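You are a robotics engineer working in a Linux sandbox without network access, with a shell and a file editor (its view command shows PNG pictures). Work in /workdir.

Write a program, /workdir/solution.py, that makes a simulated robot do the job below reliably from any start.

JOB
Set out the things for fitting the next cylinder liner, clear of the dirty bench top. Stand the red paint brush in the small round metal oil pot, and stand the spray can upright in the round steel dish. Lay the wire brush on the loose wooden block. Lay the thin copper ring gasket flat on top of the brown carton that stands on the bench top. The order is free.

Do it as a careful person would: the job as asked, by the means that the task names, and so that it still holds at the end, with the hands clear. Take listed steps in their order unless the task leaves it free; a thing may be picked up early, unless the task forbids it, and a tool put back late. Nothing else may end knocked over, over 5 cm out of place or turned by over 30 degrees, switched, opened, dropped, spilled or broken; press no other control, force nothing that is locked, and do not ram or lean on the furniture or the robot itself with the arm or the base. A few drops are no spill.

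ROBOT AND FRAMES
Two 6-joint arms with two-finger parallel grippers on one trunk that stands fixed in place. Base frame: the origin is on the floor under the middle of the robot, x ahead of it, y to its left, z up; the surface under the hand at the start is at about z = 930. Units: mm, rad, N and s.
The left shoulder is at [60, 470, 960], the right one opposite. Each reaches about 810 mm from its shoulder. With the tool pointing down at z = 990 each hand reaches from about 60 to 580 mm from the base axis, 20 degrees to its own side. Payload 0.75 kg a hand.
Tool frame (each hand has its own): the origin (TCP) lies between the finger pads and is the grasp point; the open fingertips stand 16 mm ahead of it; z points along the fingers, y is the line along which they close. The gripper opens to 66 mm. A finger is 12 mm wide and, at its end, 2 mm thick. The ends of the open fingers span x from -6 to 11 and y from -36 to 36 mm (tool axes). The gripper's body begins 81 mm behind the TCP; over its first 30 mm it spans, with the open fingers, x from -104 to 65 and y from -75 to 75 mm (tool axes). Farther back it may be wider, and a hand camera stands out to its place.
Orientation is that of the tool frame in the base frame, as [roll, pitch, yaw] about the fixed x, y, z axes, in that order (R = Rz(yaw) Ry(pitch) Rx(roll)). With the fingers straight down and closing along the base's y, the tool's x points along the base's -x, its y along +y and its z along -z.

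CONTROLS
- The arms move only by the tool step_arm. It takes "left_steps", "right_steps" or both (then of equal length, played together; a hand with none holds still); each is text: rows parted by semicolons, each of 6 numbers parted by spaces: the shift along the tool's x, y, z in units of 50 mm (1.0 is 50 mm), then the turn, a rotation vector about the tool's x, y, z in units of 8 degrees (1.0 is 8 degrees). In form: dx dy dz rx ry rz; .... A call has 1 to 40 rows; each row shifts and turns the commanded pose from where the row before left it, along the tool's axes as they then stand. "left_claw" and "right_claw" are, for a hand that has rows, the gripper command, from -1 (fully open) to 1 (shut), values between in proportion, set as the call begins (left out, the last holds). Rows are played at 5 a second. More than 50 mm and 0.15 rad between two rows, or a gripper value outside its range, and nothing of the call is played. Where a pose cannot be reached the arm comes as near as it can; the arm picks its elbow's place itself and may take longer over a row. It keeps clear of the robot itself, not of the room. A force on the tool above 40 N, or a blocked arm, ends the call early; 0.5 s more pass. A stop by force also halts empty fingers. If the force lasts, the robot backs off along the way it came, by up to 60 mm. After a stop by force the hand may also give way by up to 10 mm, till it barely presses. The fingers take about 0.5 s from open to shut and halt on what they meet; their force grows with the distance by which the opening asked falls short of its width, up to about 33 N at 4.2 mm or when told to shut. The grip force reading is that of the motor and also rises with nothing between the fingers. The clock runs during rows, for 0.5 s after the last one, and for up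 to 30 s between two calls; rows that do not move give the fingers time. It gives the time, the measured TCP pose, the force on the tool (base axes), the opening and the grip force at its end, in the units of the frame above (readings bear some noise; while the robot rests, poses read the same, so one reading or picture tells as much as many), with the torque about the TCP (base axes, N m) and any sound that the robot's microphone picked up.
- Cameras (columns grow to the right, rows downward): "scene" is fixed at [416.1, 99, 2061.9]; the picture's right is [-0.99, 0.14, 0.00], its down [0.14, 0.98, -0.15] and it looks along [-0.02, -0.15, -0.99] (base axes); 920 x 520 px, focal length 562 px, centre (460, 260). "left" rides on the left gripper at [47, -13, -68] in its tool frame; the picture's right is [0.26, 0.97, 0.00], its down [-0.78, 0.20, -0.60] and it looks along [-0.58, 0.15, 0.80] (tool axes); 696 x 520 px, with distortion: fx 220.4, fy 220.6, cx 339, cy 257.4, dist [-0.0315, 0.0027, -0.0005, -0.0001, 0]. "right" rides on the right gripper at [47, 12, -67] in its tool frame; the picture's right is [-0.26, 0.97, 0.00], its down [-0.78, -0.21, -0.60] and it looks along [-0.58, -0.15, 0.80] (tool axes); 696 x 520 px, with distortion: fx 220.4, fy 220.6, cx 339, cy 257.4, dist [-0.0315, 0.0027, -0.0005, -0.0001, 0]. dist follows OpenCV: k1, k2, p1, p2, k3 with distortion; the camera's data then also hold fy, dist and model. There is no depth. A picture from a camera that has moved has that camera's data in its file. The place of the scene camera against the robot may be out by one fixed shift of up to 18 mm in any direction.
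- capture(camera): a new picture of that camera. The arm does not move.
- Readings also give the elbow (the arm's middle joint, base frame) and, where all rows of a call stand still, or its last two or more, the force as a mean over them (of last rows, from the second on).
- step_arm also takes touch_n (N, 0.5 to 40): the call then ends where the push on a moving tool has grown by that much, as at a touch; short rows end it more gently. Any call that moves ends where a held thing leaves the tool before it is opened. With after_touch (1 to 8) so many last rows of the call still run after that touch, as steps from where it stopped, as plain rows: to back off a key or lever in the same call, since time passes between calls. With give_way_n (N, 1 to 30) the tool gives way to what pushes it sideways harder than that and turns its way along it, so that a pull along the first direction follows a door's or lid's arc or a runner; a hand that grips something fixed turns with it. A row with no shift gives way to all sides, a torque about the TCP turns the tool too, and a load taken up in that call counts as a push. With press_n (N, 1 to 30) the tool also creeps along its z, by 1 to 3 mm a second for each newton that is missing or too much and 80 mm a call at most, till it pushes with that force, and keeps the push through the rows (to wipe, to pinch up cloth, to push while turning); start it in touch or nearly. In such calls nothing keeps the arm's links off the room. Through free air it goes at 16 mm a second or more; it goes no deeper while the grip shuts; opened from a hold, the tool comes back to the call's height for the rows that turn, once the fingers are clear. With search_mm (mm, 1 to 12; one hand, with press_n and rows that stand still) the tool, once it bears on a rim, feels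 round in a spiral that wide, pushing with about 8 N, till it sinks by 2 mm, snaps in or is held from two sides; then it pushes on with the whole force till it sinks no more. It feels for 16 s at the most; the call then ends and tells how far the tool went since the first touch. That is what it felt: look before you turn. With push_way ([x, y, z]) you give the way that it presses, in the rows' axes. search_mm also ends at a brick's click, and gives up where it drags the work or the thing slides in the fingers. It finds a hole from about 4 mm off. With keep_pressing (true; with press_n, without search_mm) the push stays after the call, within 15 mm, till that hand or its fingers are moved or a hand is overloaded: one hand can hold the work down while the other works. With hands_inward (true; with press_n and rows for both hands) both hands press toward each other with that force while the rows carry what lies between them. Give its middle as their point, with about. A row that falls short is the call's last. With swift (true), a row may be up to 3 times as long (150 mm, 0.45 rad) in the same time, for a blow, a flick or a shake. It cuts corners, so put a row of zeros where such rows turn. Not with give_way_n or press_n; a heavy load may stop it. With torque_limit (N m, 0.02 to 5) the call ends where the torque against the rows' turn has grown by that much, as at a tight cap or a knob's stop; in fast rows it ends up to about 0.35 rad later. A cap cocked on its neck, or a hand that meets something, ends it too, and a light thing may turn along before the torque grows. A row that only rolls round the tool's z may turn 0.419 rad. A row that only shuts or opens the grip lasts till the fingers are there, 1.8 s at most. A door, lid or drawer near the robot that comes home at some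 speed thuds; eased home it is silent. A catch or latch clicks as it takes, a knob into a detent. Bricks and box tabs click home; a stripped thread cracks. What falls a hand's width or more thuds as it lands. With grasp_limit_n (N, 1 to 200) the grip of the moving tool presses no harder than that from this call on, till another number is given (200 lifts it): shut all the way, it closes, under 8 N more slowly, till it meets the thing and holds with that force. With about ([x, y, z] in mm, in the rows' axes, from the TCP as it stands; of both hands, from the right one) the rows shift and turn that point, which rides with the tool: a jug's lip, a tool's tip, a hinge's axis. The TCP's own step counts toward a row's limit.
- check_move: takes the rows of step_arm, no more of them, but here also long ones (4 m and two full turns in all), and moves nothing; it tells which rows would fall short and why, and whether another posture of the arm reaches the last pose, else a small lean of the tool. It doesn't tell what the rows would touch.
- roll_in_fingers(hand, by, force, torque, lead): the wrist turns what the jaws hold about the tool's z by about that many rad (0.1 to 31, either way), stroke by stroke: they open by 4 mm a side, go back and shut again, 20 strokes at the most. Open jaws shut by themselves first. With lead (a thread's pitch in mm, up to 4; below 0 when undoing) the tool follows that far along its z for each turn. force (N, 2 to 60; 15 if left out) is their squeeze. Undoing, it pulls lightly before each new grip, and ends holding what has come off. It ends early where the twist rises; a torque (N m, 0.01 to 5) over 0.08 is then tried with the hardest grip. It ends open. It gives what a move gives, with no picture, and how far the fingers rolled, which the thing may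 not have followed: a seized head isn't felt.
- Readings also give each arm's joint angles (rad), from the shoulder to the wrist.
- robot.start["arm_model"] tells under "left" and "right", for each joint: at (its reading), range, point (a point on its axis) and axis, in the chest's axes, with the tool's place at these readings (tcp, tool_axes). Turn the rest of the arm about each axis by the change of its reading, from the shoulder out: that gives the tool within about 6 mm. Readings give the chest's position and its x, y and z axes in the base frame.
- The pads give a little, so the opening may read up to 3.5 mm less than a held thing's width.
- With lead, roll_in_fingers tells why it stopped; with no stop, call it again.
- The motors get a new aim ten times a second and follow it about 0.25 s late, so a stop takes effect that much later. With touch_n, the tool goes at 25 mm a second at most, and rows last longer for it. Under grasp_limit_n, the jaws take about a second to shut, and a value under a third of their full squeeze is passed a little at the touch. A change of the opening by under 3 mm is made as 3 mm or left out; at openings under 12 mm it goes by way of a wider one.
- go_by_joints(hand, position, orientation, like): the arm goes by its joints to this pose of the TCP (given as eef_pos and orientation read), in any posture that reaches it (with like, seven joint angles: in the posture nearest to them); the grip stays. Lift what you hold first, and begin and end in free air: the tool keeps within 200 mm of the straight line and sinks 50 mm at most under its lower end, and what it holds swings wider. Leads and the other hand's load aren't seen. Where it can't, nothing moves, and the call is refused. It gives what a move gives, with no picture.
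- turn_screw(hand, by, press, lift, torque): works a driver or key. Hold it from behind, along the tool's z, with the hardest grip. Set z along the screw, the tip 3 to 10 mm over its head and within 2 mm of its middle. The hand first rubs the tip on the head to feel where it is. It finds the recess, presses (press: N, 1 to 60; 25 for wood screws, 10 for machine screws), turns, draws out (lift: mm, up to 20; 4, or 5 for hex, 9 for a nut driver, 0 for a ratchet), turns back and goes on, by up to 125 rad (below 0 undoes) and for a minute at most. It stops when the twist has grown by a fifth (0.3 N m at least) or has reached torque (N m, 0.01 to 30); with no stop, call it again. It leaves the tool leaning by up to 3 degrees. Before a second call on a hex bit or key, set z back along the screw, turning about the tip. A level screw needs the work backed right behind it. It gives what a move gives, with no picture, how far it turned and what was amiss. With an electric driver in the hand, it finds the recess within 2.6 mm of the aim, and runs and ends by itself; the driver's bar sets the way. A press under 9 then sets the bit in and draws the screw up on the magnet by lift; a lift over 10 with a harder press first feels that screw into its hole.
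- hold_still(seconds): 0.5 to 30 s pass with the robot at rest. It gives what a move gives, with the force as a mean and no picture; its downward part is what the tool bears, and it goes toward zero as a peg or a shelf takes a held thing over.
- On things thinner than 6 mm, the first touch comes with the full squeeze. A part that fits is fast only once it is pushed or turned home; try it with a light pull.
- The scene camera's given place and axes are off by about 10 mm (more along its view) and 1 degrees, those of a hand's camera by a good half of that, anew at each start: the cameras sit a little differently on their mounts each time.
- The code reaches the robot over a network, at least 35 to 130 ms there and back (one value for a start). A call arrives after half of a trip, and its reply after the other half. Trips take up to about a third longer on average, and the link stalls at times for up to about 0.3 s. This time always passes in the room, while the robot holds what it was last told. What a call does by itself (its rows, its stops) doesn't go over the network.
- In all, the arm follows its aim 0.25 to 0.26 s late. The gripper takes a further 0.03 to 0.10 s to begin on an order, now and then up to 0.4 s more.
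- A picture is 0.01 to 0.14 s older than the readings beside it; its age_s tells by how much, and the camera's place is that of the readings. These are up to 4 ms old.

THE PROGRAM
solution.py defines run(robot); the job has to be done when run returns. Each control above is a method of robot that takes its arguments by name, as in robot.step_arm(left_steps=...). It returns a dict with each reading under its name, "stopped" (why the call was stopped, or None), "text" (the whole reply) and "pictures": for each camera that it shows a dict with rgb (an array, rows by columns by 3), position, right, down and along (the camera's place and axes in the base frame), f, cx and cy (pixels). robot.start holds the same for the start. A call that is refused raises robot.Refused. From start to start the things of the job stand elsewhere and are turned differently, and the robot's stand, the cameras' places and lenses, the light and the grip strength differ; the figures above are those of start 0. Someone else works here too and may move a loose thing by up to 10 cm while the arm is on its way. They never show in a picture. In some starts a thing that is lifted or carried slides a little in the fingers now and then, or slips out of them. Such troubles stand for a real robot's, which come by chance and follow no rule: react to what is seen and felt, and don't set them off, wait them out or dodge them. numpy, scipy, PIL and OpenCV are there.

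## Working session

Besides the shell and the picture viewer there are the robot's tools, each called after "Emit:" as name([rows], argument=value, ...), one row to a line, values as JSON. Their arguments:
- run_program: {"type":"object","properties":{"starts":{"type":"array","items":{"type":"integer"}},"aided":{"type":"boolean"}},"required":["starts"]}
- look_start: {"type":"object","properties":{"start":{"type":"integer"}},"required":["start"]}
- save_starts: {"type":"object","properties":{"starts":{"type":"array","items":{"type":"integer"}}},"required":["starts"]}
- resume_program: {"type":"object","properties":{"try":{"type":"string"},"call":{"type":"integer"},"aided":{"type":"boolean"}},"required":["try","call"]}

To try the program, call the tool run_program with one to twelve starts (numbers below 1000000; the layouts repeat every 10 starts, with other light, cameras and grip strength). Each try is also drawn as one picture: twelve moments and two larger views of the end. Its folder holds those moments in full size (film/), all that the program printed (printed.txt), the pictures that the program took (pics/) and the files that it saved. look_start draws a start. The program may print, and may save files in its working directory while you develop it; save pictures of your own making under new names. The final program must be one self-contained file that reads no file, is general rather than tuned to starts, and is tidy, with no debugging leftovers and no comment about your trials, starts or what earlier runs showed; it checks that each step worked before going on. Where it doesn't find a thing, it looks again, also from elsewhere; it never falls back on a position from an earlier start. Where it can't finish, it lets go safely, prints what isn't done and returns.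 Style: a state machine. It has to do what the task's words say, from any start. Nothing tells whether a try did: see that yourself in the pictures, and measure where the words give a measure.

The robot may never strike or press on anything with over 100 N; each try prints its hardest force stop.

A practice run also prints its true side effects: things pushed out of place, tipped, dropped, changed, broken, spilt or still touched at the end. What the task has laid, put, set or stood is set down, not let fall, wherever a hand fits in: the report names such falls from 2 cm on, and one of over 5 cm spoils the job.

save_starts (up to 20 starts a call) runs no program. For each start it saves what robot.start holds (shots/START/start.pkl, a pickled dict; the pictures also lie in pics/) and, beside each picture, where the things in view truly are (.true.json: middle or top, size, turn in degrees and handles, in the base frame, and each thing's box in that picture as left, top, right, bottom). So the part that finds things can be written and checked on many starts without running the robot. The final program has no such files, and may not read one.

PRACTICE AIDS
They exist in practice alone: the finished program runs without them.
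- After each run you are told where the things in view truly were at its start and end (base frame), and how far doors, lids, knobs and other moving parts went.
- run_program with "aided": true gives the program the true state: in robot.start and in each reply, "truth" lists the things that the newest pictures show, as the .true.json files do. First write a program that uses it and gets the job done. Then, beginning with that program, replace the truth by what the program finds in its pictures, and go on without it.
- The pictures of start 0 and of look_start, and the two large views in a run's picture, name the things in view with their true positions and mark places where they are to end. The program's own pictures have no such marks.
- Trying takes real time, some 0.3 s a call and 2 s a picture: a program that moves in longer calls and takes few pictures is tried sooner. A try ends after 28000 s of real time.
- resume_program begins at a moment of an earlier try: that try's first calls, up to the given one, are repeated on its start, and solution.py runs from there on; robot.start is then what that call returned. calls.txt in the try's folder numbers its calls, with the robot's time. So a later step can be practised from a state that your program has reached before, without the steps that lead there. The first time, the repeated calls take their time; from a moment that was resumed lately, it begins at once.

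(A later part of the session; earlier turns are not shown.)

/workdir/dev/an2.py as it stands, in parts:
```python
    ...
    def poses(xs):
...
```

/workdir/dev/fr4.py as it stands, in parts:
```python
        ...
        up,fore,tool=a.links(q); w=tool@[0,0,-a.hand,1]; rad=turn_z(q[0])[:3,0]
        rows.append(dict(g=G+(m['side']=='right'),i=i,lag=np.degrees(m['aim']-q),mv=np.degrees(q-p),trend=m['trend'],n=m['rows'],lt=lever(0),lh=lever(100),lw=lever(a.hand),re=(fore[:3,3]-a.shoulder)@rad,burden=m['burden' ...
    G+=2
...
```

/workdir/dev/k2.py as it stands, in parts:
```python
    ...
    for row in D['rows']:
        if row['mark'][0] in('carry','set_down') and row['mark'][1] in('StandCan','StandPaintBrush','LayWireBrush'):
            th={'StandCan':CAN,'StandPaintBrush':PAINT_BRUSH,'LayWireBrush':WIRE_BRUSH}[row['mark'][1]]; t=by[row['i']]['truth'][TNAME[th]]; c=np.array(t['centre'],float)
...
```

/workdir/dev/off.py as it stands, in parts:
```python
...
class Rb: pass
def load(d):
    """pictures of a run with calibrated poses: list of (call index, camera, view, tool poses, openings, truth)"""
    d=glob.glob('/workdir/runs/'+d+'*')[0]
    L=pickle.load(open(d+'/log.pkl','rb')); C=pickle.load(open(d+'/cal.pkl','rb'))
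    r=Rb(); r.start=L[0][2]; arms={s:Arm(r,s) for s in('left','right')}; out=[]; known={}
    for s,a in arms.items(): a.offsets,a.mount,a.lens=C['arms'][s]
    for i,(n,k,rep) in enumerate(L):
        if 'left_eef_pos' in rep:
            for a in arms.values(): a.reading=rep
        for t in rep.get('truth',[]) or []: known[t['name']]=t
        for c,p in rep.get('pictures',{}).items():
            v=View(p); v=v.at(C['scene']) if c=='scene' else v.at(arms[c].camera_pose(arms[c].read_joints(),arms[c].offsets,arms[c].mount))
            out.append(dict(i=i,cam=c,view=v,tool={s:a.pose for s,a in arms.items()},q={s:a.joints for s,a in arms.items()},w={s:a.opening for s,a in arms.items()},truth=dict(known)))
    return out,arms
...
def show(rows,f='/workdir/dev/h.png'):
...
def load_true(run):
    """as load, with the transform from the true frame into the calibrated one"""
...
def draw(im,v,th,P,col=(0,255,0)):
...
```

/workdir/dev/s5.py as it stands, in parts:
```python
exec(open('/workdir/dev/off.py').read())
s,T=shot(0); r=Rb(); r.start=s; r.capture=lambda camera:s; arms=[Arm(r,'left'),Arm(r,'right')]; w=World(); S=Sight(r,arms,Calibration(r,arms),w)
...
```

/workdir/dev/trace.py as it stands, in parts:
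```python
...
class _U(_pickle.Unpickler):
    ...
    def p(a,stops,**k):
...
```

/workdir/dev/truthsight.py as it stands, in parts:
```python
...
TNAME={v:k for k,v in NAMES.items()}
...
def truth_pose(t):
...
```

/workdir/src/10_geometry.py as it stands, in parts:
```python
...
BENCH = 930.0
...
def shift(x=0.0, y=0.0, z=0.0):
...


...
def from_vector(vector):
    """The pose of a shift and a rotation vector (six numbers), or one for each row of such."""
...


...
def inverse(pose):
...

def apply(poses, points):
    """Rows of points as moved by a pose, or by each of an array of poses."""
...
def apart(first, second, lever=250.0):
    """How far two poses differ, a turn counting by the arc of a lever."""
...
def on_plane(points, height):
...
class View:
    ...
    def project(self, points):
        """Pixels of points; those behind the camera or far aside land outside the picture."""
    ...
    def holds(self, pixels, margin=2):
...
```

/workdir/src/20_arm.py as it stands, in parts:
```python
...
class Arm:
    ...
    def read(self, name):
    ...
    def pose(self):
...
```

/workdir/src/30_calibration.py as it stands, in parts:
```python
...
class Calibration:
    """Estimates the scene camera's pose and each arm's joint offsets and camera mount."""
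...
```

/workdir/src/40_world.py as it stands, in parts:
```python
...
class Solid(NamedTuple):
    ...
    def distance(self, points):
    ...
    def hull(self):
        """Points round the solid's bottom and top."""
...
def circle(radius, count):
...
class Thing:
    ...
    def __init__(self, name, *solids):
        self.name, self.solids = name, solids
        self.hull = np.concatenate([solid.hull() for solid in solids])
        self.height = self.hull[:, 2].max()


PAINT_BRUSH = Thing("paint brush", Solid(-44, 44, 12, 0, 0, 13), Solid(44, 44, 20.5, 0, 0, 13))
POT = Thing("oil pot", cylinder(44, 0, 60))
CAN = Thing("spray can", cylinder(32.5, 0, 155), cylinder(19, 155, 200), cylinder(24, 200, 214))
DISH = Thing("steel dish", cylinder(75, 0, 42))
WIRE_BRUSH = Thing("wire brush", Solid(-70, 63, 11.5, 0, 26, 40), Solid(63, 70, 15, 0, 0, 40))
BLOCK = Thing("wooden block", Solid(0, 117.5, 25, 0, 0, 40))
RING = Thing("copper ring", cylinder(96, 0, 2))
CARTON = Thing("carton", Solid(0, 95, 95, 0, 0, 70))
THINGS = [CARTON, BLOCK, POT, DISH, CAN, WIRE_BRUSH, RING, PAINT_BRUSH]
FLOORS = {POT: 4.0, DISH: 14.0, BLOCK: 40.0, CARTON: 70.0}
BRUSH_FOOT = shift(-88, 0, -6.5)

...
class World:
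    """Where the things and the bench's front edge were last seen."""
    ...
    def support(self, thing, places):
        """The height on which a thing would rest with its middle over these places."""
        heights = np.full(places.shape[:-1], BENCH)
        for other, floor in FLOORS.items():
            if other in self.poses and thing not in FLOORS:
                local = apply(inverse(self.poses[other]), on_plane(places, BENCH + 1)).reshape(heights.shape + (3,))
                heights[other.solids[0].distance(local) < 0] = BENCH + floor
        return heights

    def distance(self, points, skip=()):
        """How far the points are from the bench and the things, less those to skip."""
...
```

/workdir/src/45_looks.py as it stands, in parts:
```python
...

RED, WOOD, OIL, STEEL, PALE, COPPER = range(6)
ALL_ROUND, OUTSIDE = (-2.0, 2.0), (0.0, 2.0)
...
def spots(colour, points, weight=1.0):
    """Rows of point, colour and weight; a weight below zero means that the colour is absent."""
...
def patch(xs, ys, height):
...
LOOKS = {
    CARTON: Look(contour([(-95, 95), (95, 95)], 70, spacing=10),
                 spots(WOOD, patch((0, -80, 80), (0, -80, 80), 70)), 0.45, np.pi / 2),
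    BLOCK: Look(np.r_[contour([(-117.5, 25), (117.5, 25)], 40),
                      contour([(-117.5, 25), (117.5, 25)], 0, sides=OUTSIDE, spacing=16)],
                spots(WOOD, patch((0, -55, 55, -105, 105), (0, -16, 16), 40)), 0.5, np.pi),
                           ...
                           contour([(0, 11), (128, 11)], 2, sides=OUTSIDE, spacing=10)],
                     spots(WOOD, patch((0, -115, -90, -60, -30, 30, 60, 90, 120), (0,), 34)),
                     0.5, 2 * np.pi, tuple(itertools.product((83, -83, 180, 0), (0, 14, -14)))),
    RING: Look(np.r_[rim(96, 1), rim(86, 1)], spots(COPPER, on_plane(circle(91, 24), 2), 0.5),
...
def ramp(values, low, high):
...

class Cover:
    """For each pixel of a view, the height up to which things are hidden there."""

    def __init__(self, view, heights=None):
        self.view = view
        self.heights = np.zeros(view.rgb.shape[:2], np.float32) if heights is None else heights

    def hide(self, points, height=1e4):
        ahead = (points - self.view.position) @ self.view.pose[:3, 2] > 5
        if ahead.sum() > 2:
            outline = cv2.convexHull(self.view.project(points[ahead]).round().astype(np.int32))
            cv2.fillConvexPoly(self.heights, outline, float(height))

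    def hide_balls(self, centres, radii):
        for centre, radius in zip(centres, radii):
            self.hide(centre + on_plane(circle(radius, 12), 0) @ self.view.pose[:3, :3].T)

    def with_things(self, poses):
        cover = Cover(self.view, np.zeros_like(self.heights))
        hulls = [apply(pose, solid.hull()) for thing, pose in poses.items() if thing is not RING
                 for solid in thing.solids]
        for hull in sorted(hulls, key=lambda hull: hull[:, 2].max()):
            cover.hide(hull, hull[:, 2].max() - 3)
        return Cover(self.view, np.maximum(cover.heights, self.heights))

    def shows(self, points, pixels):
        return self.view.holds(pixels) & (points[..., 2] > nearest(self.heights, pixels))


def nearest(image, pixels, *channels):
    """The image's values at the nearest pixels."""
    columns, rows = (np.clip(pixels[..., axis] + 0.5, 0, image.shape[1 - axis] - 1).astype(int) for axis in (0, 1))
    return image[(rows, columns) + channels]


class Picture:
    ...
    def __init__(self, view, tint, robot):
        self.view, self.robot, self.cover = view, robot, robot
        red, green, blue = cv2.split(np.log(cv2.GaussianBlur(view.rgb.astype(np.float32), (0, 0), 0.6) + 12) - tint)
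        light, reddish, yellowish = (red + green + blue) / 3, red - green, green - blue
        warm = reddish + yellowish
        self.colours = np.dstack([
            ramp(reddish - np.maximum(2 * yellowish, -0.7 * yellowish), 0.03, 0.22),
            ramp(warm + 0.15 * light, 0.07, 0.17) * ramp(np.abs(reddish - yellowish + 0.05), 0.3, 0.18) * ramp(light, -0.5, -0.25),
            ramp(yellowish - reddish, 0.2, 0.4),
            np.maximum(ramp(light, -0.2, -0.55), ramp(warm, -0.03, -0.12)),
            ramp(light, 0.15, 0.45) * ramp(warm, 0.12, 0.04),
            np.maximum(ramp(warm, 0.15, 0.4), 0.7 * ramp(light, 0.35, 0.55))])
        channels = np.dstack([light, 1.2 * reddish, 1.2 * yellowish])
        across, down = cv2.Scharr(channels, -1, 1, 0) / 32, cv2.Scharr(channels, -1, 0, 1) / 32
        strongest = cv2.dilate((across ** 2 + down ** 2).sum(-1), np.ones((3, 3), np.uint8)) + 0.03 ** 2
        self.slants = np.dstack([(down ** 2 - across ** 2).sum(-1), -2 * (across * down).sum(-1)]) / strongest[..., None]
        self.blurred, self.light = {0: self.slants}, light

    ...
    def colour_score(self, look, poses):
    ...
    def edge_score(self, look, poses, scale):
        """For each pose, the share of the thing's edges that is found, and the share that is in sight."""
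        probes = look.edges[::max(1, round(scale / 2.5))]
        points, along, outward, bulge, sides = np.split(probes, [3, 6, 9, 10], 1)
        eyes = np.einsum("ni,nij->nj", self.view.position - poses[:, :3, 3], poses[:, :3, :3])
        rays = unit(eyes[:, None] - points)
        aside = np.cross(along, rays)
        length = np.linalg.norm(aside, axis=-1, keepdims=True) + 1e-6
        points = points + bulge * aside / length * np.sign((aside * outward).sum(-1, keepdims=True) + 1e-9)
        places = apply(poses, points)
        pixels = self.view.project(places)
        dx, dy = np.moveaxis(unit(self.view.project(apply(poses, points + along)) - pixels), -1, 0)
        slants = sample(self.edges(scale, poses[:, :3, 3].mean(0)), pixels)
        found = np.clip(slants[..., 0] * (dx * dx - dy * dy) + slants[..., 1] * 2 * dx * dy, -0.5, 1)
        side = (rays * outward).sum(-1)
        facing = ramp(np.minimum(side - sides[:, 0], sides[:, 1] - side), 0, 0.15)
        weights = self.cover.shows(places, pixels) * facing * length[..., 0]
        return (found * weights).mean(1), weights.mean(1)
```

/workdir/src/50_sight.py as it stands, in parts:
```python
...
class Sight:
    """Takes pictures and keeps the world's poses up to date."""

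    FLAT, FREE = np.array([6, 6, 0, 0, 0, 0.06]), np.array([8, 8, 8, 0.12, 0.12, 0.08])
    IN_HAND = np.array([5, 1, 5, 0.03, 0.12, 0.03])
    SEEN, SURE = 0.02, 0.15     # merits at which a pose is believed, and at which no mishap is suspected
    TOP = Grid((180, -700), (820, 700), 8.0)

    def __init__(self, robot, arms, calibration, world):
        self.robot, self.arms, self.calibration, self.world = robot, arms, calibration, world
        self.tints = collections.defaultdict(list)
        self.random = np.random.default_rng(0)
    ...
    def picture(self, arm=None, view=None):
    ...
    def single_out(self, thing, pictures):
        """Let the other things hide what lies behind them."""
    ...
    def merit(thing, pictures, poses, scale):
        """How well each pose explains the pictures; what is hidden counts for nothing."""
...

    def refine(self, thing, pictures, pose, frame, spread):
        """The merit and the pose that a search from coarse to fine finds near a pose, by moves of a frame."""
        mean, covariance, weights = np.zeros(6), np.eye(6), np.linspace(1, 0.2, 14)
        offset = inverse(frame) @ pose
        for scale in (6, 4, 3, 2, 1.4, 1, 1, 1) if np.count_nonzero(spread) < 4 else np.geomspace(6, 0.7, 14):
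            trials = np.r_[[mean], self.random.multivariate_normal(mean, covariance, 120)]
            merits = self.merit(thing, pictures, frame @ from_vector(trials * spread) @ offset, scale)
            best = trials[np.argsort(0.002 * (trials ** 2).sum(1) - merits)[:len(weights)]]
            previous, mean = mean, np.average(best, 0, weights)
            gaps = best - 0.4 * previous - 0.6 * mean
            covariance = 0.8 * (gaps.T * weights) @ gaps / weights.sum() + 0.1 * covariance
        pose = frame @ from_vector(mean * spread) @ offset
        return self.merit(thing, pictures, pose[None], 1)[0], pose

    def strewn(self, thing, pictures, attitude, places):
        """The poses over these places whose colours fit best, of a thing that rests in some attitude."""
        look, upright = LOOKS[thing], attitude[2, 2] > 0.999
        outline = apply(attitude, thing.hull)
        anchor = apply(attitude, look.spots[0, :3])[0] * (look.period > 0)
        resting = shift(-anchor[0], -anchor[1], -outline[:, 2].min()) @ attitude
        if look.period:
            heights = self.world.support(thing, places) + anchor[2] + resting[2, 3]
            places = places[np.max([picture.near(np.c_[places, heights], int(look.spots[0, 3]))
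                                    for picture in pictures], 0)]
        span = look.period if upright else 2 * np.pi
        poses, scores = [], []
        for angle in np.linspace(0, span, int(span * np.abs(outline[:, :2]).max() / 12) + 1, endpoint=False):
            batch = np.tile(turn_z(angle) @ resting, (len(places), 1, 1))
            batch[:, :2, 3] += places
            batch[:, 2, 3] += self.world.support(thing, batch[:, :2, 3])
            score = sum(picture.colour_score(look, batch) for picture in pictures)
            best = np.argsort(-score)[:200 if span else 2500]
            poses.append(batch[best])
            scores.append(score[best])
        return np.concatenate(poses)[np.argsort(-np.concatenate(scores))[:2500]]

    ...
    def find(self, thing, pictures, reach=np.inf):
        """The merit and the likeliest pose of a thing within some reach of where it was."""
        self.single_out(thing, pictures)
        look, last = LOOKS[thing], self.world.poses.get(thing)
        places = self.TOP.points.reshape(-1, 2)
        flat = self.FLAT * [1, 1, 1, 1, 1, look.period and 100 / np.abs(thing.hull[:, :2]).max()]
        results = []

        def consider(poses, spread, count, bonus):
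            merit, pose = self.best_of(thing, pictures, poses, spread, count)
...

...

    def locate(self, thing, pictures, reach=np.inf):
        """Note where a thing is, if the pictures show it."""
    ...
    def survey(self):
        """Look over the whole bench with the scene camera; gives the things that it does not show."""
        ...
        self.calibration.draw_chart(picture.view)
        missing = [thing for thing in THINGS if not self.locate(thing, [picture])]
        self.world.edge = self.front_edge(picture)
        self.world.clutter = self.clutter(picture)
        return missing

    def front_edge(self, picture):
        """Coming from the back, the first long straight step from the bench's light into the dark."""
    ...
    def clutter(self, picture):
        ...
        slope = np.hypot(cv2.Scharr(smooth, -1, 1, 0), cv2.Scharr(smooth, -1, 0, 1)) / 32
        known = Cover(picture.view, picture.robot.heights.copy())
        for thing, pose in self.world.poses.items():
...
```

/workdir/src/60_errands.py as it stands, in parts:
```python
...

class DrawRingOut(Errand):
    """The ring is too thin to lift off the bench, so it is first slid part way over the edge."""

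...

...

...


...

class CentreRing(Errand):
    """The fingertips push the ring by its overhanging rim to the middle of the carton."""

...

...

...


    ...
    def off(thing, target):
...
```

```bash
cd /workdir; python3 - <<'EOF'
s=open('src/50_sight.py').read()
s=s.replace("        places = self.TOP.points.reshape(-1, 2)\n","        places = self.TOP.points[self.TOP.points[..., 0] > self.world.edge]\n")
s=s.replace('''        missing = [thing for thing in THINGS if not self.locate(thing, [picture])]
        self.world.edge = self.front_edge(picture)
''','''        self.world.edge = self.front_edge(picture)
        missing = [thing for thing in THINGS if not self.locate(thing, [picture])]
''')
open('src/50_sight.py','w').write(s)
s=open('src/45_looks.py').read()
s=s.replace("-0.7 * yellowish), 0.03, 0.22),","-0.7 * yellowish), 0.03, 0.22) * ramp(light, -1.5, -1.1),")
open('src/45_looks.py','w').write(s)
EOF
cat > dev/s6.py <<'EOF'
# replay a logged run's pictures through the sight
exec(open('/workdir/dev/off.py').read())
TH={'StandCan':(CAN,DISH),'StandPaintBrush':(PAINT_BRUSH,POT),'LayWireBrush':(WIRE_BRUSH,BLOCK),'DrawRingOut':(RING,None),'LayRing':(RING,CARTON),'CentreRing':(RING,CARTON)}
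run=sys.argv[1]; O,arms,G=load_true(run); d=glob.glob('/workdir/runs/'+run+'*')[0]; L=pickle.load(open(d+'/log.pkl','rb'))
r=Rb(); r.start=L[0][2]; w=World(); cal=Calibration(r,list(arms.values())); S=Sight(r,list(arms.values()),cal,w); cal.given=[o for o in O if o['cam']=='scene'][0]['view'].pose
def err(th,o,P):
    t=o['truth'][TNAME[th]]; c=apply(P,[0,0,(199 if th is CAN else th.height)/2])[0]; return '%s %s t%d/%d'%(th.name[:2],(c-apply(G,t['centre'])[0]).round().astype(int).tolist(),np.degrees(np.arccos(min(P[2,2],1))),t['tilt'])
scene=None; last=None
for o in O:
    if o['i']==0: continue
    rep=L[o['i']][2]; state,er=rep['mark']
    for a in arms.values(): a.reading=rep
    t=time.time()
    if o['cam']=='scene':
        r.capture=lambda camera:rep
        if state in('survey','prepare'):
            before=dict(w.poses); miss=S.survey(); pic=S.picture(); out=[]
            for th in THINGS:
                S.single_out(th,[pic]); m=S.merit(th,[pic],w.poses[th][None],1)[0]; e=err(th,o,w.poses[th])
                if last is None or last.get(th)!=o['truth'][TNAME[th]]['centre'] or apart(before[th],w.poses[th],0)>3: out.append('%s m%.2f'%(e,m))
            last={th:o['truth'][TNAME[th]]['centre'] for th in THINGS}
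            print(o['i'],'survey',[m.name for m in miss],' | '.join(out),'%.1fs'%(time.time()-t))
        else: scene=S.picture()
    else:
        pic=S.picture(arms[o['cam']],o['view'])
        if state in('approach','grasp','carry','recover'):
            th=TH[er][state=='carry']
            if state=='carry': keep=w.poses.pop(TH[er][0])
            m,P=S.find(th,[scene,pic],150); S.single_out(th,[scene,pic]); print('  ',o['i'],state,err(th,o,P),'m %.2f'%m,'hand f/v/col',np.round([*np.ravel(pic.edge_score(LOOKS[th],P[None],1)),pic.colour_score(LOOKS[th],P[None])[0]],2),'%.1fs'%(time.time()-t))
            if m>S.SEEN: w.poses[th]=P
            if state=='carry': w.poses[TH[er][0]]=keep
EOF
python3 dev/s6.py 010_start2 > /tmp/a.txt 2>&1 & python3 dev/s6.py 010_start7 | head -32; wait; cat /tmp/a.txt
```

```text
Traceback (most recent call last):
  File "/workdir/dev/s6.py", line 17, in <module>
    before=dict(w.poses); miss=S.survey(); pic=S.picture(); out=[]
                               ~~~~~~~~^^
  File "<string>", line 1027, in survey
  File "<string>", line 911, in picture
  File "<string>", line 316, in pose
  File "<string>", line 312, in joints
  File "<string>", line 306, in read_joints
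  File "<string>", line 298, in read
KeyError: 'left_joint angles'Traceback (most recent call last):
  File "/workdir/dev/s6.py", line 17, in <module>
    before=dict(w.poses); miss=S.survey(); pic=S.picture(); out=[]
                               ~~~~~~~~^^
  File "<string>", line 1027, in survey
  File "<string>", line 911, in picture
  File "<string>", line 316, in pose
  File "<string>", line 312, in joints
  File "<string>", line 306, in read_joints
  File "<string>", line 298, in read
KeyError: 'left_joint angles'
```

```bash
cd /workdir; sed -i "s/    for a in arms.values(): a.reading=rep/    for a in arms.values(): a.reading=[e[2] for e in L[:o['i']+1] if 'left_joint angles' in e[2]][-1]/" dev/s6.py
python3 dev/s6.py 010_start2 > /tmp/a.txt 2>&1 & python3 dev/s6.py 010_start7 | head -32; wait; cat /tmp/a.txt
```

```text
6 survey [] ca [0, 1, 0] t0/0 m0.45 | wo [0, 0, 0] t0/0 m0.26 | oi [-1, 1, 0] t0/0 m0.13 | st [-2, 2, 0] t0/0 m0.18 | sp [-1, 2, 0] t0/0 m0.21 | wi [-1, -1, 0] t0/0 m0.27 | co [0, 0, 0] t0/0 m0.28 | pa [0, 2, 0] t0/0 m0.35 2.1s
26 survey []  2.3s
46 survey []  2.3s
   50 approach sp [-1, 1, 0] t0/0 m 0.41 hand f/v/col [0.15 0.45 1.2 ] 0.5s
   56 grasp sp [-1, 2, 0] t0/0 m 0.14 hand f/v/col [0.1  0.42 0.11] 1.7s
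   61 carry st [-2, 2, 0] t0/0 m 0.05 hand f/v/col [0. 0. 0.] 0.6s
77 survey [] sp [-1, 10, 0] t0/0 m0.21 2.5s
   80 approach pa [1, 2, 0] t0/0 m 0.54 hand f/v/col [0.44 0.78 1.3 ] 0.5s
   85 grasp pa [0, 1, 0] t0/0 m 0.57 hand f/v/col [0.52 0.73 1.2 ] 0.5s
   91 carry oi [-59, 102, 0] t0/0 m 0.01 hand f/v/col [0. 0. 0.] 0.4s
107 survey ['oil pot'] pa [-2, -1, 1] t142/141 m0.33 2.6s
   110 approach wi [-2, -2, 0] t0/0 m 0.16 hand f/v/col [0.2  0.35 0.2 ] 3.7s
   116 grasp wi [1, 0, 0] t0/0 m 0.16 hand f/v/col [0.18 0.29 0.37] 4.0s
   121 recover wi [-5, 0, 6] t79/83 m 0.25 hand f/v/col [0.12 0.27 0.56] 3.7s
126 survey [] ca [0, 2, 0] t0/0 m0.45 | wi [-4, -25, -3] t88/83 m0.22 | pa [0, 0, 3] t144/141 m0.33 5.2s
   129 approach wi [-5, -29, -8] t86/83 m 0.23 hand f/v/col [0.25 0.35 0.56] 3.8s
   137 grasp wi [-4, -29, -11] t89/83 m 0.22 hand f/v/col [0.22 0.27 0.56] 3.6s
   141 recover wi [3, -27, -10] t92/84 m 0.22 hand f/v/col [0.18 0.23 0.55] 3.7s
145 survey [] wi [2, -23, -10] t90/83 m0.22 2.5s
   148 approach wi [7, -19, -18] t92/83 m 0.24 hand f/v/col [0.24 0.35 0.67] 3.8s
   154 grasp wi [-10, -1, -9] t80/83 m 0.26 hand f/v/col [0.25 0.31 0.56] 3.5s
   158 recover wi [-12, 0, -11] t81/83 m 0.22 hand f/v/col [0.2  0.26 0.56] 3.4s
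162 survey [] wi [-11, -1, -12] t84/83 m0.16 5.2s
   165 approach wi [-7, 1, -9] t85/83 m 0.22 hand f/v/col [0.24 0.39 0.67] 3.5s
   172 grasp wi [-5, 2, -11] t84/83 m 0.21 hand f/v/col [0.22 0.32 0.56] 3.5s
   176 recover wi [-2, 4, -11] t84/84 m 0.22 hand f/v/col [0.2  0.29 0.56] 3.5s
180 survey ['oil pot'] wi [0, 4, -11] t85/83 m0.18 2.6s
   183 approach wi [-2, 2, -11] t84/83 m 0.23 hand f/v/col [0.24 0.4  0.65] 3.7s
   188 grasp wi [-3, 3, -13] t84/83 m 0.21 hand f/v/col [0.22 0.33 0.56] 3.7s
   192 recover wi [-3, 4, -10] t83/84 m 0.22 hand f/v/col [0.2  0.28 0.56] 3.5s
196 survey ['oil pot'] wo [-1, 1, 0] t0/0 m0.27 | wi [-5, 0, -5] t84/83 m0.17 2.4s
   199 approach wi [7, -24, 2] t88/83 m 0.29 hand f/v/col [0.27 0.34 0.67] 3.5s
6 survey [] ca [0, 0, 0] t0/0 m0.52 | wo [1, -1, 0] t0/0 m0.33 | oi [1, 0, 0] t0/0 m0.19 | st [-3, 2, 0] t0/0 m0.20 | sp [-2, 4, 0] t0/0 m0.17 | wi [-2, 0, 0] t0/0 m0.29 | co [0, 1, 0] t0/0 m0.60 | pa [-1, -1, 0] t0/0 m0.46 2.0s
26 survey []  2.3s
46 survey []  2.2s
   49 approach sp [-2, 2, 0] t0/0 m 0.34 hand f/v/col [0.15 0.47 1.3 ] 0.5s
   54 grasp sp [-2, 3, 0] t0/0 m 0.17 hand f/v/col [0.11 0.46 0.74] 1.6s
   60 carry st [-4, 1, 0] t0/0 m 0.09 hand f/v/col [0. 0. 0.] 0.6s
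77 survey [] sp [-2, 0, 0] t0/0 m0.14 3.0s
   80 approach pa [-1, -2, 0] t0/0 m 0.46 hand f/v/col [0.35 0.83 1.3 ] 0.5s
   86 grasp pa [-1, -2, 0] t0/0 m 0.44 hand f/v/col [0.37 0.78 1.3 ] 0.5s
   92 carry oi [2, 5, 0] t0/0 m -0.00 hand f/v/col [0. 0. 0.] 0.4s
112 survey [] oi [2, 1, 0] t0/0 m0.08 | pa [3, 2, -2] t139/40 m0.29 2.4s
   115 approach wi [0, 0, 0] t0/0 m 0.37 hand f/v/col [0.32 0.47 0.34] 0.5s
   120 grasp wi [-1, -1, 0] t0/0 m 0.32 hand f/v/col [0.23 0.38 0.5 ] 0.5s
   125 carry wo [1, 0, 0] t0/0 m 0.23 hand f/v/col [0.14 0.32 0.55] 0.4s
139 survey [] wo [0, 7, 0] t0/0 m-0.01 | wi [-1, -7, 11] t16/0 m0.26 4.7s
   142 approach co [1, 1, 0] t0/0 m 0.87 hand f/v/col [0.48 0.69 0.3 ] 0.5s
   147 grasp co [1, 1, 0] t0/0 m 0.82 hand f/v/col [0.4  0.59 0.3 ] 0.5s
159 survey [] wo [-2, 0, 0] t0/0 m0.12 | wi [-3, -8, 13] t18/0 m0.26 | co [0, 1, 0] t0/0 m0.57 2.3s
   163 approach co [0, 1, 0] t0/0 m 0.58 hand f/v/col [ 0.03  0.09 -0.01] 0.4s
   167 grasp co [0, 1, 0] t0/0 m 0.57 hand f/v/col [0.02 0.09 0.02] 0.4s
   173 carry ca [-1, 0, 0] t0/0 m 0.45 hand f/v/col [0.16 0.44 0.45] 0.3s
188 survey [] wo [2, -1, 0] t0/0 m0.19 | co [0, 0, 0] t0/0 m0.58 2.3s
   191 approach co [0, 0, 0] t0/0 m 0.63 hand f/v/col [ 0.21  0.57 -0.1 ] 0.5s
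   195 grasp co [0, 0, 0] t0/0 m 0.60 hand f/v/col [ 0.18  0.56 -0.07] 0.5s
   199 carry ca [0, 0, 0] t0/0 m 0.27 hand f/v/col [ 0.1   0.5  -0.12] 0.3s
208 survey [] co [-1, 0, 0] t0/0 m0.56 2.3s
```

```bash
cd /workdir; python3 - <<'EOF'
s=open('src/45_looks.py').read()
s=s.replace("RED, WOOD, OIL, STEEL, PALE, COPPER = range(6)","RED, WOOD, OIL, STEEL, PALE, COPPER, WOOD_OR_STEEL = range(7)")
s=s.replace('''                     spots(WOOD, patch((0, -115, -90, -60, -30, 30, 60, 90, 120), (0,), 34)),
                     0.5,''','''                     np.r_[spots(WOOD, patch((0, -115, -90, -60, -30, 30, 60, 90, 120), (0,), 34), 0.8),
                           spots(WOOD_OR_STEEL, patch((15, 40, 65, 90, 115), (0,), 16), 0.4)],
                     0.52,''')
a=s.index('        self.colours = np.dstack(['); b=s.index('        channels = np.dstack')
s=s[:a]+'''        wood = ramp(warm + 0.15 * light, 0.07, 0.17) * ramp(np.abs(reddish - yellowish + 0.05), 0.3, 0.18) * ramp(light, -0.5, -0.25)
        steel = np.maximum(ramp(light, -0.2, -0.55), ramp(warm, -0.03, -0.12))
        self.colours = np.dstack([
            ramp(reddish - np.maximum(2 * yellowish, -0.7 * yellowish), 0.03, 0.22) * ramp(light, -1.5, -1.1),
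            wood,
            ramp(yellowish - reddish, 0.2, 0.4),
            steel,
            ramp(light, 0.15, 0.45) * ramp(warm, 0.12, 0.04),
            np.maximum(ramp(warm, 0.15, 0.4), 0.7 * ramp(light, 0.35, 0.55)),
            np.maximum(wood, steel)])
'''+s[b:]
open('src/45_looks.py','w').write(s)
s=open('src/50_sight.py').read()
a=s.index("    def refine("); b=s.index("    def strewn(")
s=s[:a]+'''    def refine(self, thing, pictures, pose, frame, spread):
        """The merit and the pose that a search from coarse to fine finds near a pose, by moves of a frame.

        With no spread in height, the thing keeps resting on the same level."""
        def moved(trials):
            poses = frame @ from_vector(trials * spread) @ inverse(frame) @ pose
            if not spread[2]:
                poses[:, 2, 3] += thing.lowest(pose) - thing.lowest(poses)
            return poses

        mean, covariance, weights = np.zeros(6), np.eye(6), np.linspace(1, 0.2, 14)
        for scale in np.geomspace(6, 0.7, 2 + 2 * np.count_nonzero(spread)):
            trials = np.r_[[mean], self.random.multivariate_normal(mean, covariance, 120)]
            merits = self.merit(thing, pictures, moved(trials), scale)
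            best = trials[np.argsort(0.002 * (trials ** 2).sum(1) - merits)[:len(weights)]]
            previous, mean = mean, np.average(best, 0, weights)
            gaps = best - 0.4 * previous - 0.6 * mean
            covariance = 0.8 * (gaps.T * weights) @ gaps / weights.sum() + 0.1 * covariance
        poses = moved(mean[None])
        return self.merit(thing, pictures, poses, 1)[0], poses[0]

'''+s[b:]
s=s.replace("np.array([8, 8, 8, 0.12, 0.12, 0.08])","np.array([8, 8, 0, 0.12, 0.12, 0.08])")
s=s.replace("-outline[:, 2].min()) @ attitude","-thing.lowest(attitude)) @ attitude")
open('src/50_sight.py','w').write(s)
s=open('src/40_world.py').read()
s=s.replace('''        self.height = self.hull[:, 2].max()
''','''        self.height = self.hull[:, 2].max()

    def lowest(self, poses):
        return apply(poses, self.hull)[..., 2].min(-1)
''')
open('src/40_world.py','w').write(s)
EOF
python3 dev/s6.py 010_start2 2>&1 | grep wi > /tmp/a.txt  & python3 dev/s6.py 010_start7 | head -26 | grep wi; wait; cat /tmp/a.txt
cat > dev/v2.py <<'EOF'
exec(open('/workdir/dev/off.py').read())
rows=[]; r2=[]
for run in('010_start2','010_start5','010_start7','010_start1'):
    O,arms,G=load_true(run); L=pickle.load(open(glob.glob('/workdir/runs/'+run+'*')[0]+'/log.pkl','rb'))
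    H=[o for o in O if o['i'] and L[o['i']][2]['mark']==('carry','StandPaintBrush')]
    r2.append(cv2.resize(H[-1]['view'].rgb,None,fx=0.52,fy=0.52,interpolation=cv2.INTER_AREA))
    v=H[-2]['view']; p=v.project(apply(G,H[-2]['truth']['oil pot']['centre']))[0].astype(int); rows.append(cv2.resize(cv2.copyMakeBorder(v.rgb,90,90,90,90,0)[p[1]:p[1]+180,p[0]:p[0]+180],None,fx=2,fy=2))
show([r2,rows])
EOF
python3 dev/v2.py
```

```text
6 survey [] ca [0, 1, 0] t0/0 m0.45 | wo [0, 0, 0] t0/0 m0.26 | oi [-1, 1, 0] t0/0 m0.13 | st [-2, 2, 0] t0/0 m0.18 | sp [-1, 2, 0] t0/0 m0.21 | wi [-1, -1, 0] t0/0 m0.26 | co [0, 0, 0] t0/0 m0.28 | pa [0, 2, 0] t0/0 m0.35 1.9s
   110 approach wi [-2, -2, 0] t0/0 m 0.22 hand f/v/col [0.2  0.35 0.4 ] 3.4s
   116 grasp wi [1, 0, 0] t0/0 m 0.20 hand f/v/col [0.18 0.29 0.49] 3.3s
   121 recover wi [18, -84, 108] t81/83 m 0.28 hand f/v/col [0. 0. 0.] 3.4s
126 survey [] ca [0, 1, 0] t0/0 m0.43 | wi [19, -84, 109] t80/83 m0.26 2.7s
   129 approach wi [23, -84, 113] t79/83 m 0.18 hand f/v/col [0. 0. 0.] 6.6s
   137 grasp wi [4, -103, 46] t0/83 m 0.16 hand f/v/col [0. 0. 0.] 5.8s
   141 recover wi [2, -104, 46] t0/84 m 0.11 hand f/v/col [0. 0. 0.] 5.4s
145 survey [] wo [-2, 0, 0] t0/0 m0.15 | wi [2, -104, 46] t0/83 m0.11 3.2s
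   148 approach wi [7, -104, 46] t0/83 m 0.18 hand f/v/col [0.01 0.04 0.08] 5.8s
   154 grasp wi [2, -104, 46] t0/83 m 0.17 hand f/v/col [0. 0. 0.] 5.4s
   158 recover wi [2, -104, 46] t0/83 m 0.13 hand f/v/col [0. 0. 0.] 5.3s
162 survey [] wi [3, -105, 46] t0/83 m0.11 2.9s
   165 approach wi [10, -105, 46] t0/83 m 0.18 hand f/v/col [0.01 0.05 0.08] 5.4s
   172 grasp wi [3, -105, 46] t0/83 m 0.17 hand f/v/col [0. 0. 0.] 5.3s
   176 recover wi [3, -106, 46] t0/84 m 0.12 hand f/v/col [0. 0. 0.] 5.1s
6 survey [] ca [0, 0, 0] t0/0 m0.52 | wo [1, -1, 0] t0/0 m0.33 | oi [1, 0, 0] t0/0 m0.18 | st [-3, 2, 0] t0/0 m0.20 | sp [-2, 4, 0] t0/0 m0.17 | wi [-1, 0, 0] t0/0 m0.31 | co [0, 1, 0] t0/0 m0.60 | pa [-1, -1, 0] t0/0 m0.46 2.2s
   115 approach wi [0, 0, 0] t0/0 m 0.42 hand f/v/col [0.32 0.47 0.54] 0.5s
   120 grasp wi [-2, 0, 0] t0/0 m 0.36 hand f/v/col [0.25 0.38 0.54] 0.5s
139 survey [] wo [1, 7, 0] t0/0 m0.01 | wi [-3, 1, 0] t0/0 m0.21 2.1s
```

View /workdir/dev/h.png

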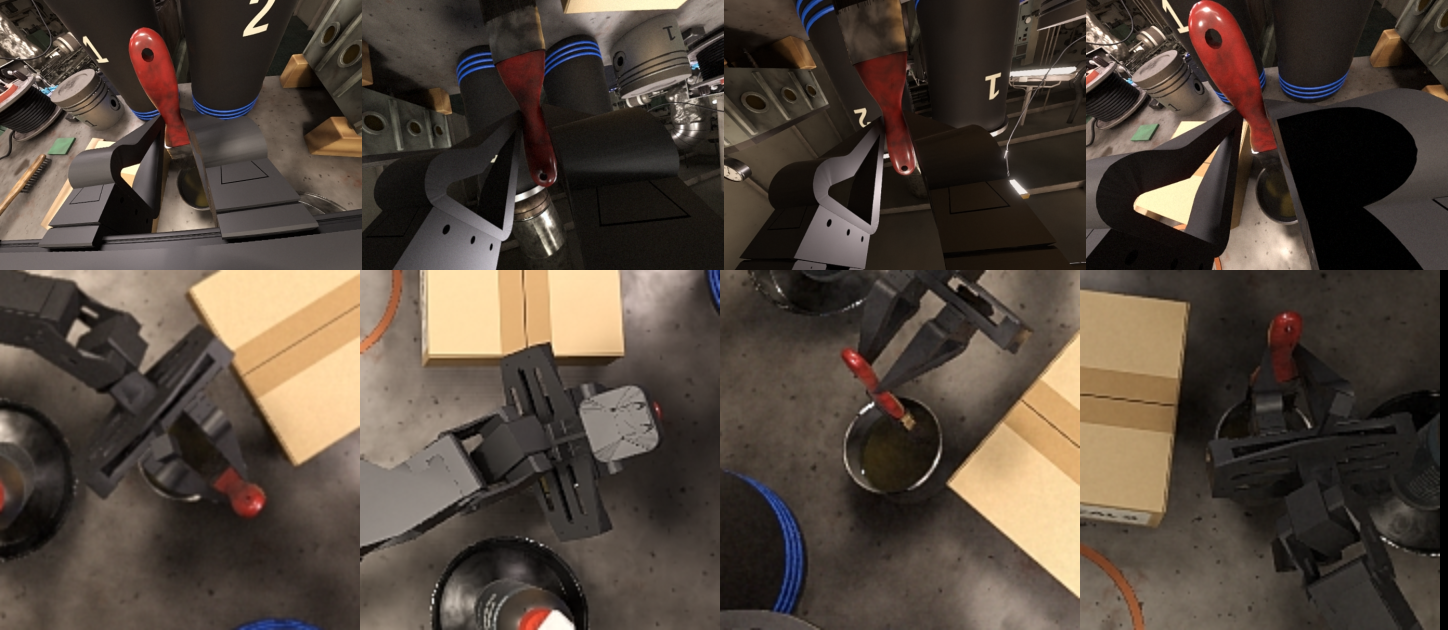

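```bash
cd /workdir; python3 - <<'EOF'
s=open('src/45_looks.py').read()
a=s.index("class Cover:"); b=s.index("def nearest(")
s=s[:a]+'''class Cover:
    """For each pixel of a view, the height up to which things are hidden, and whether an edge there is news."""

    def __init__(self, view):
        self.view = view
        self.heights, self.news = np.zeros(view.rgb.shape[:2], np.float32), np.ones(view.rgb.shape[:2], np.uint8)

    def outline(self, points):
        ahead = (points - self.view.position) @ self.view.pose[:3, 2] > 5
        return [cv2.convexHull(self.view.project(points[ahead]).round().astype(np.int32))] if ahead.any() else []

    def hide(self, points, height=1e4):
        cv2.fillPoly(self.heights, self.outline(points), float(height))

    def hide_balls(self, centres, radii):
        for centre, radius in zip(centres, radii):
            self.hide(centre + on_plane(circle(radius, 12), 0) @ self.view.pose[:3, :3].T)

    def with_things(self, poses):
        cover = Cover(self.view)
        hulls = [apply(pose, solid.hull()) for thing, pose in poses.items() if thing is not RING
                 for solid in thing.solids]
        for hull in sorted(hulls, key=lambda hull: hull[:, 2].max()):
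            cover.hide(hull, hull[:, 2].max() - 3)
        cover.heights = np.maximum(cover.heights, self.heights)
        for box in poses.keys() & {BLOCK, CARTON}:
            hull = apply(poses[box], box.hull)
            cv2.polylines(cover.news, self.outline(hull) + self.outline(hull[1::2]), True, 0, 2)
        return cover

    def shows(self, points, pixels):
        return self.view.holds(pixels) & (points[..., 2] > nearest(self.heights, pixels))


'''+s[b:]
s=s.replace("        return (found * weights).mean(1), weights.mean(1)","        return (found * weights * nearest(self.cover.news, pixels)).mean(1), weights.mean(1)")
open('src/45_looks.py','w').write(s)
s=open('src/50_sight.py').read()
s=s.replace("known = Cover(picture.view, picture.robot.heights.copy())","known = picture.robot.with_things({})")
open('src/50_sight.py','w').write(s)
s=open('src/40_world.py').read()
s=s.replace('''        for other, floor in FLOORS.items():
            if other in self.poses and thing not in FLOORS:
                local = apply(inverse(self.poses[other]), on_plane(places, BENCH + 1)).reshape(heights.shape + (3,))
                heights[other.solids[0].distance(local) < 0] = BENCH + floor''','''        for other in self.poses.keys() & SUPPORTS.get(thing, ()):
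            local = apply(inverse(self.poses[other]), on_plane(places, BENCH + 1))
            heights[other.solids[0].distance(local) < 0] = BENCH + FLOORS[other]''').replace("heights = np.full(places.shape[:-1], BENCH)","heights = np.full(len(places), BENCH)")
s=s.replace("BRUSH_FOOT =","SUPPORTS = {CAN: {DISH}, WIRE_BRUSH: {BLOCK}, RING: {CARTON}, PAINT_BRUSH: {CARTON}}\nBRUSH_FOOT =")
open('src/40_world.py','w').write(s)
EOF
python3 dev/s6.py 010_start2 2>&1 | grep -E "wi|wo|co" > /tmp/a.txt  & python3 dev/s6.py 010_start7 | head -26 | grep wi; wait; cat /tmp/a.txt
```

```text
6 survey [] ca [0, 1, 0] t0/0 m0.29 | wo [0, 0, 0] t0/0 m0.26 | oi [-1, 1, 0] t0/0 m0.13 | st [-2, 2, 0] t0/0 m0.18 | sp [-1, 2, 0] t0/0 m0.21 | wi [-1, -1, 0] t0/0 m0.26 | co [0, 0, 0] t0/0 m0.28 | pa [0, 2, 0] t0/0 m0.35 2.6s
   110 approach wi [-2, -2, 0] t0/0 m 0.22 hand f/v/col [0.2  0.35 0.39] 3.9s
   116 grasp wi [-2, -1, 0] t0/0 m 0.19 hand f/v/col [0.17 0.28 0.52] 3.8s
   121 recover wi [-2, 2, 10] t78/83 m 0.26 hand f/v/col [0.12 0.33 0.78] 3.7s
126 survey [] ca [0, 1, 0] t0/0 m0.40 | oi [0, -3, 0] t0/0 m0.04 | wi [-2, 2, 8] t82/83 m0.23 2.6s
   129 approach wi [-8, -1, 2] t86/83 m 0.30 hand f/v/col [0.27 0.41 0.89] 3.9s
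   137 grasp wi [-11, -2, 2] t87/83 m 0.27 hand f/v/col [0.22 0.33 0.79] 3.9s
   141 recover wi [-12, -2, 1] t90/84 m 0.24 hand f/v/col [0.19 0.28 0.81] 3.9s
145 survey [] wi [-4, 1, 3] t93/83 m0.22 2.5s
   148 approach wi [-7, 1, 4] t95/83 m 0.30 hand f/v/col [0.26 0.4  0.9 ] 3.8s
   154 grasp wi [-7, 1, 5] t95/83 m 0.26 hand f/v/col [0.22 0.33 0.79] 3.6s
   158 recover wi [-3, 3, 6] t95/83 m 0.26 hand f/v/col [0.19 0.27 0.78] 3.9s
162 survey [] wi [0, 3, 3] t94/83 m0.23 2.6s
   165 approach wi [-7, 1, 3] t96/83 m 0.31 hand f/v/col [0.27 0.41 0.93] 3.9s
   172 grasp wi [-9, -1, 3] t95/83 m 0.25 hand f/v/col [0.22 0.33 0.79] 4.0s
   176 recover wi [-9, -2, 8] t95/84 m 0.26 hand f/v/col [0.19 0.27 0.81] 3.8s
6 survey [] ca [0, 0, 0] t0/0 m0.45 | wo [1, -1, 0] t0/0 m0.32 | oi [1, 0, 0] t0/0 m0.18 | st [-3, 2, 0] t0/0 m0.20 | sp [-2, 4, 0] t0/0 m0.17 | wi [-1, 0, 0] t0/0 m0.31 | co [0, 1, 0] t0/0 m0.60 | pa [-1, -1, 0] t0/0 m0.46 2.6s
   49 approach sp [-2, 2, 0] t0/0 m 0.33 hand f/v/col [0.14 0.47 1.3 ] 0.7s
   54 grasp sp [-2, 3, 0] t0/0 m 0.18 hand f/v/col [0.11 0.45 0.74] 2.0s
   60 carry st [-4, 1, 0] t0/0 m 0.09 hand f/v/col [0. 0. 0.] 0.6s
   80 approach pa [-1, -1, 0] t0/0 m 0.42 hand f/v/col [0.31 0.83 1.3 ] 0.6s
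   86 grasp pa [-1, -1, 0] t0/0 m 0.44 hand f/v/col [0.36 0.78 1.3 ] 0.6s
   92 carry oi [2, 6, 0] t0/0 m -0.00 hand f/v/col [0. 0. 0.] 0.3s
   115 approach wi [0, 0, 0] t0/0 m 0.42 hand f/v/col [0.32 0.47 0.53] 0.5s
   120 grasp wi [-1, 0, 0] t0/0 m 0.36 hand f/v/col [0.25 0.38 0.53] 0.6s
   125 carry wo [1, 0, 0] t0/0 m 0.23 hand f/v/col [0.14 0.32 0.56] 0.5s
139 survey [] wo [1, 7, 0] t0/0 m0.02 | wi [22, -36, 16] t79/0 m0.16 5.6s
   142 approach co [1, 1, 0] t0/0 m 0.87 hand f/v/col [0.48 0.69 0.3 ] 0.5s
   147 grasp co [1, 1, 0] t0/0 m 0.82 hand f/v/col [0.41 0.59 0.3 ] 0.5s
159 survey [] wi [24, -35, 16] t71/0 m0.15 | co [0, 1, 0] t0/0 m0.57 5.9s
   163 approach co [0, 1, 0] t0/0 m 0.57 hand f/v/col [ 0.03  0.1  -0.03] 0.3s
   167 grasp co [0, 1, 0] t0/0 m 0.57 hand f/v/col [0.02 0.1  0.02] 0.3s
   173 carry ca [-1, 0, 0] t0/0 m 0.45 hand f/v/col [0.16 0.44 0.45] 0.4s
188 survey [] wi [13, -32, 42] t91/0 m0.21 | co [0, 0, 0] t0/0 m0.54 5.1s
   191 approach co [0, 0, 0] t0/0 m 0.52 hand f/v/col [ 0.12  0.55 -0.07] 0.4s
   195 grasp co [0, 0, 0] t0/0 m 0.48 hand f/v/col [ 0.09  0.56 -0.07] 0.5s
   199 carry ca [0, 0, 0] t0/0 m 0.27 hand f/v/col [ 0.1   0.51 -0.12] 0.4s
208 survey [] wi [10, -34, 48] t92/0 m0.24 | co [-1, 0, 0] t0/0 m0.49 | pa [4, 3, 1] t137/40 m0.29 2.8s
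```

```bash
cd /workdir; cat > dev/v3.py <<'EOF'
exec(open('/workdir/dev/off.py').read())
rows=[[],[]]
for run in('010_start2','010_start5','010_start1'):
    O,arms,G=load_true(run); L=pickle.load(open(glob.glob('/workdir/runs/'+run+'*')[0]+'/log.pkl','rb')); o=[o for o in O if o['cam']=='scene'][-1]
    for a in arms.values(): a.reading=[e[2] for e in L[:o['i']+1] if 'left_joint angles' in e[2]][-1]
    r=Rb(); r.start=L[0][2]; w=World(); S=Sight(r,list(arms.values()),None,w); w.poses={th:G@truth_pose(o['truth'][TNAME[th]]) for th in THINGS}; w.edge=w.poses[CARTON][0,3]-320
    pic=S.picture(None,o['view']); th=WIRE_BRUSH; S.single_out(th,[pic]); T=w.poses[th]; m,P=S.refine(th,[pic],T,T,S.FLAT*0.3); print(run,'true',round(m,2),np.round(pic.edge_score(LOOKS[th],P[None],1),2).ravel(),pic.colour_score(LOOKS[th],P[None]))
    w.poses[th]=shift(0,200,-40)@T; m,Q=S.find(th,[pic]); print('  found',round(m,2),np.round(pic.edge_score(LOOKS[th],Q[None],1),2).ravel(),pic.colour_score(LOOKS[th],Q[None]),(Q-P)[:3,3],Q[2,2])
    k=3; im=cv2.resize(o['view'].rgb,None,fx=k,fy=k,interpolation=cv2.INTER_CUBIC); raw=im.copy(); draw(im,o['view'],th,P); draw(im,o['view'],th,Q,(255,0,255)); im[cv2.resize(pic.cover.news,None,fx=k,fy=k,interpolation=0)==0,2]=255
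    c=(o['view'].project(T[:3,3])*k).astype(int)
    for j,x in enumerate((raw,im)): rows[j].append(cv2.copyMakeBorder(x,230,230,230,230,0)[c[1]:c[1]+460,c[0]:c[0]+460])
show(rows)
EOF
python3 dev/v3.py
```

```text
010_start2 true 0.19 [0.45 0.85] [0.93]
  found 0.28 [0.53 0.85] [0.96] [ -0.61 -11.31   5.11] 0.9499031766575737
010_start5 true 0.15 [0.44 0.86] [0.8]
  found 0.18 [0.4  0.83] [1.02] [ 16.02 -26.84  56.64] -0.9531133518175807
010_start1 true 0.22 [0.41 0.82] [1.19]
  found 0.21 [0.4  0.82] [1.2] [-0.36 -0.03  0.  ] 1.0
```

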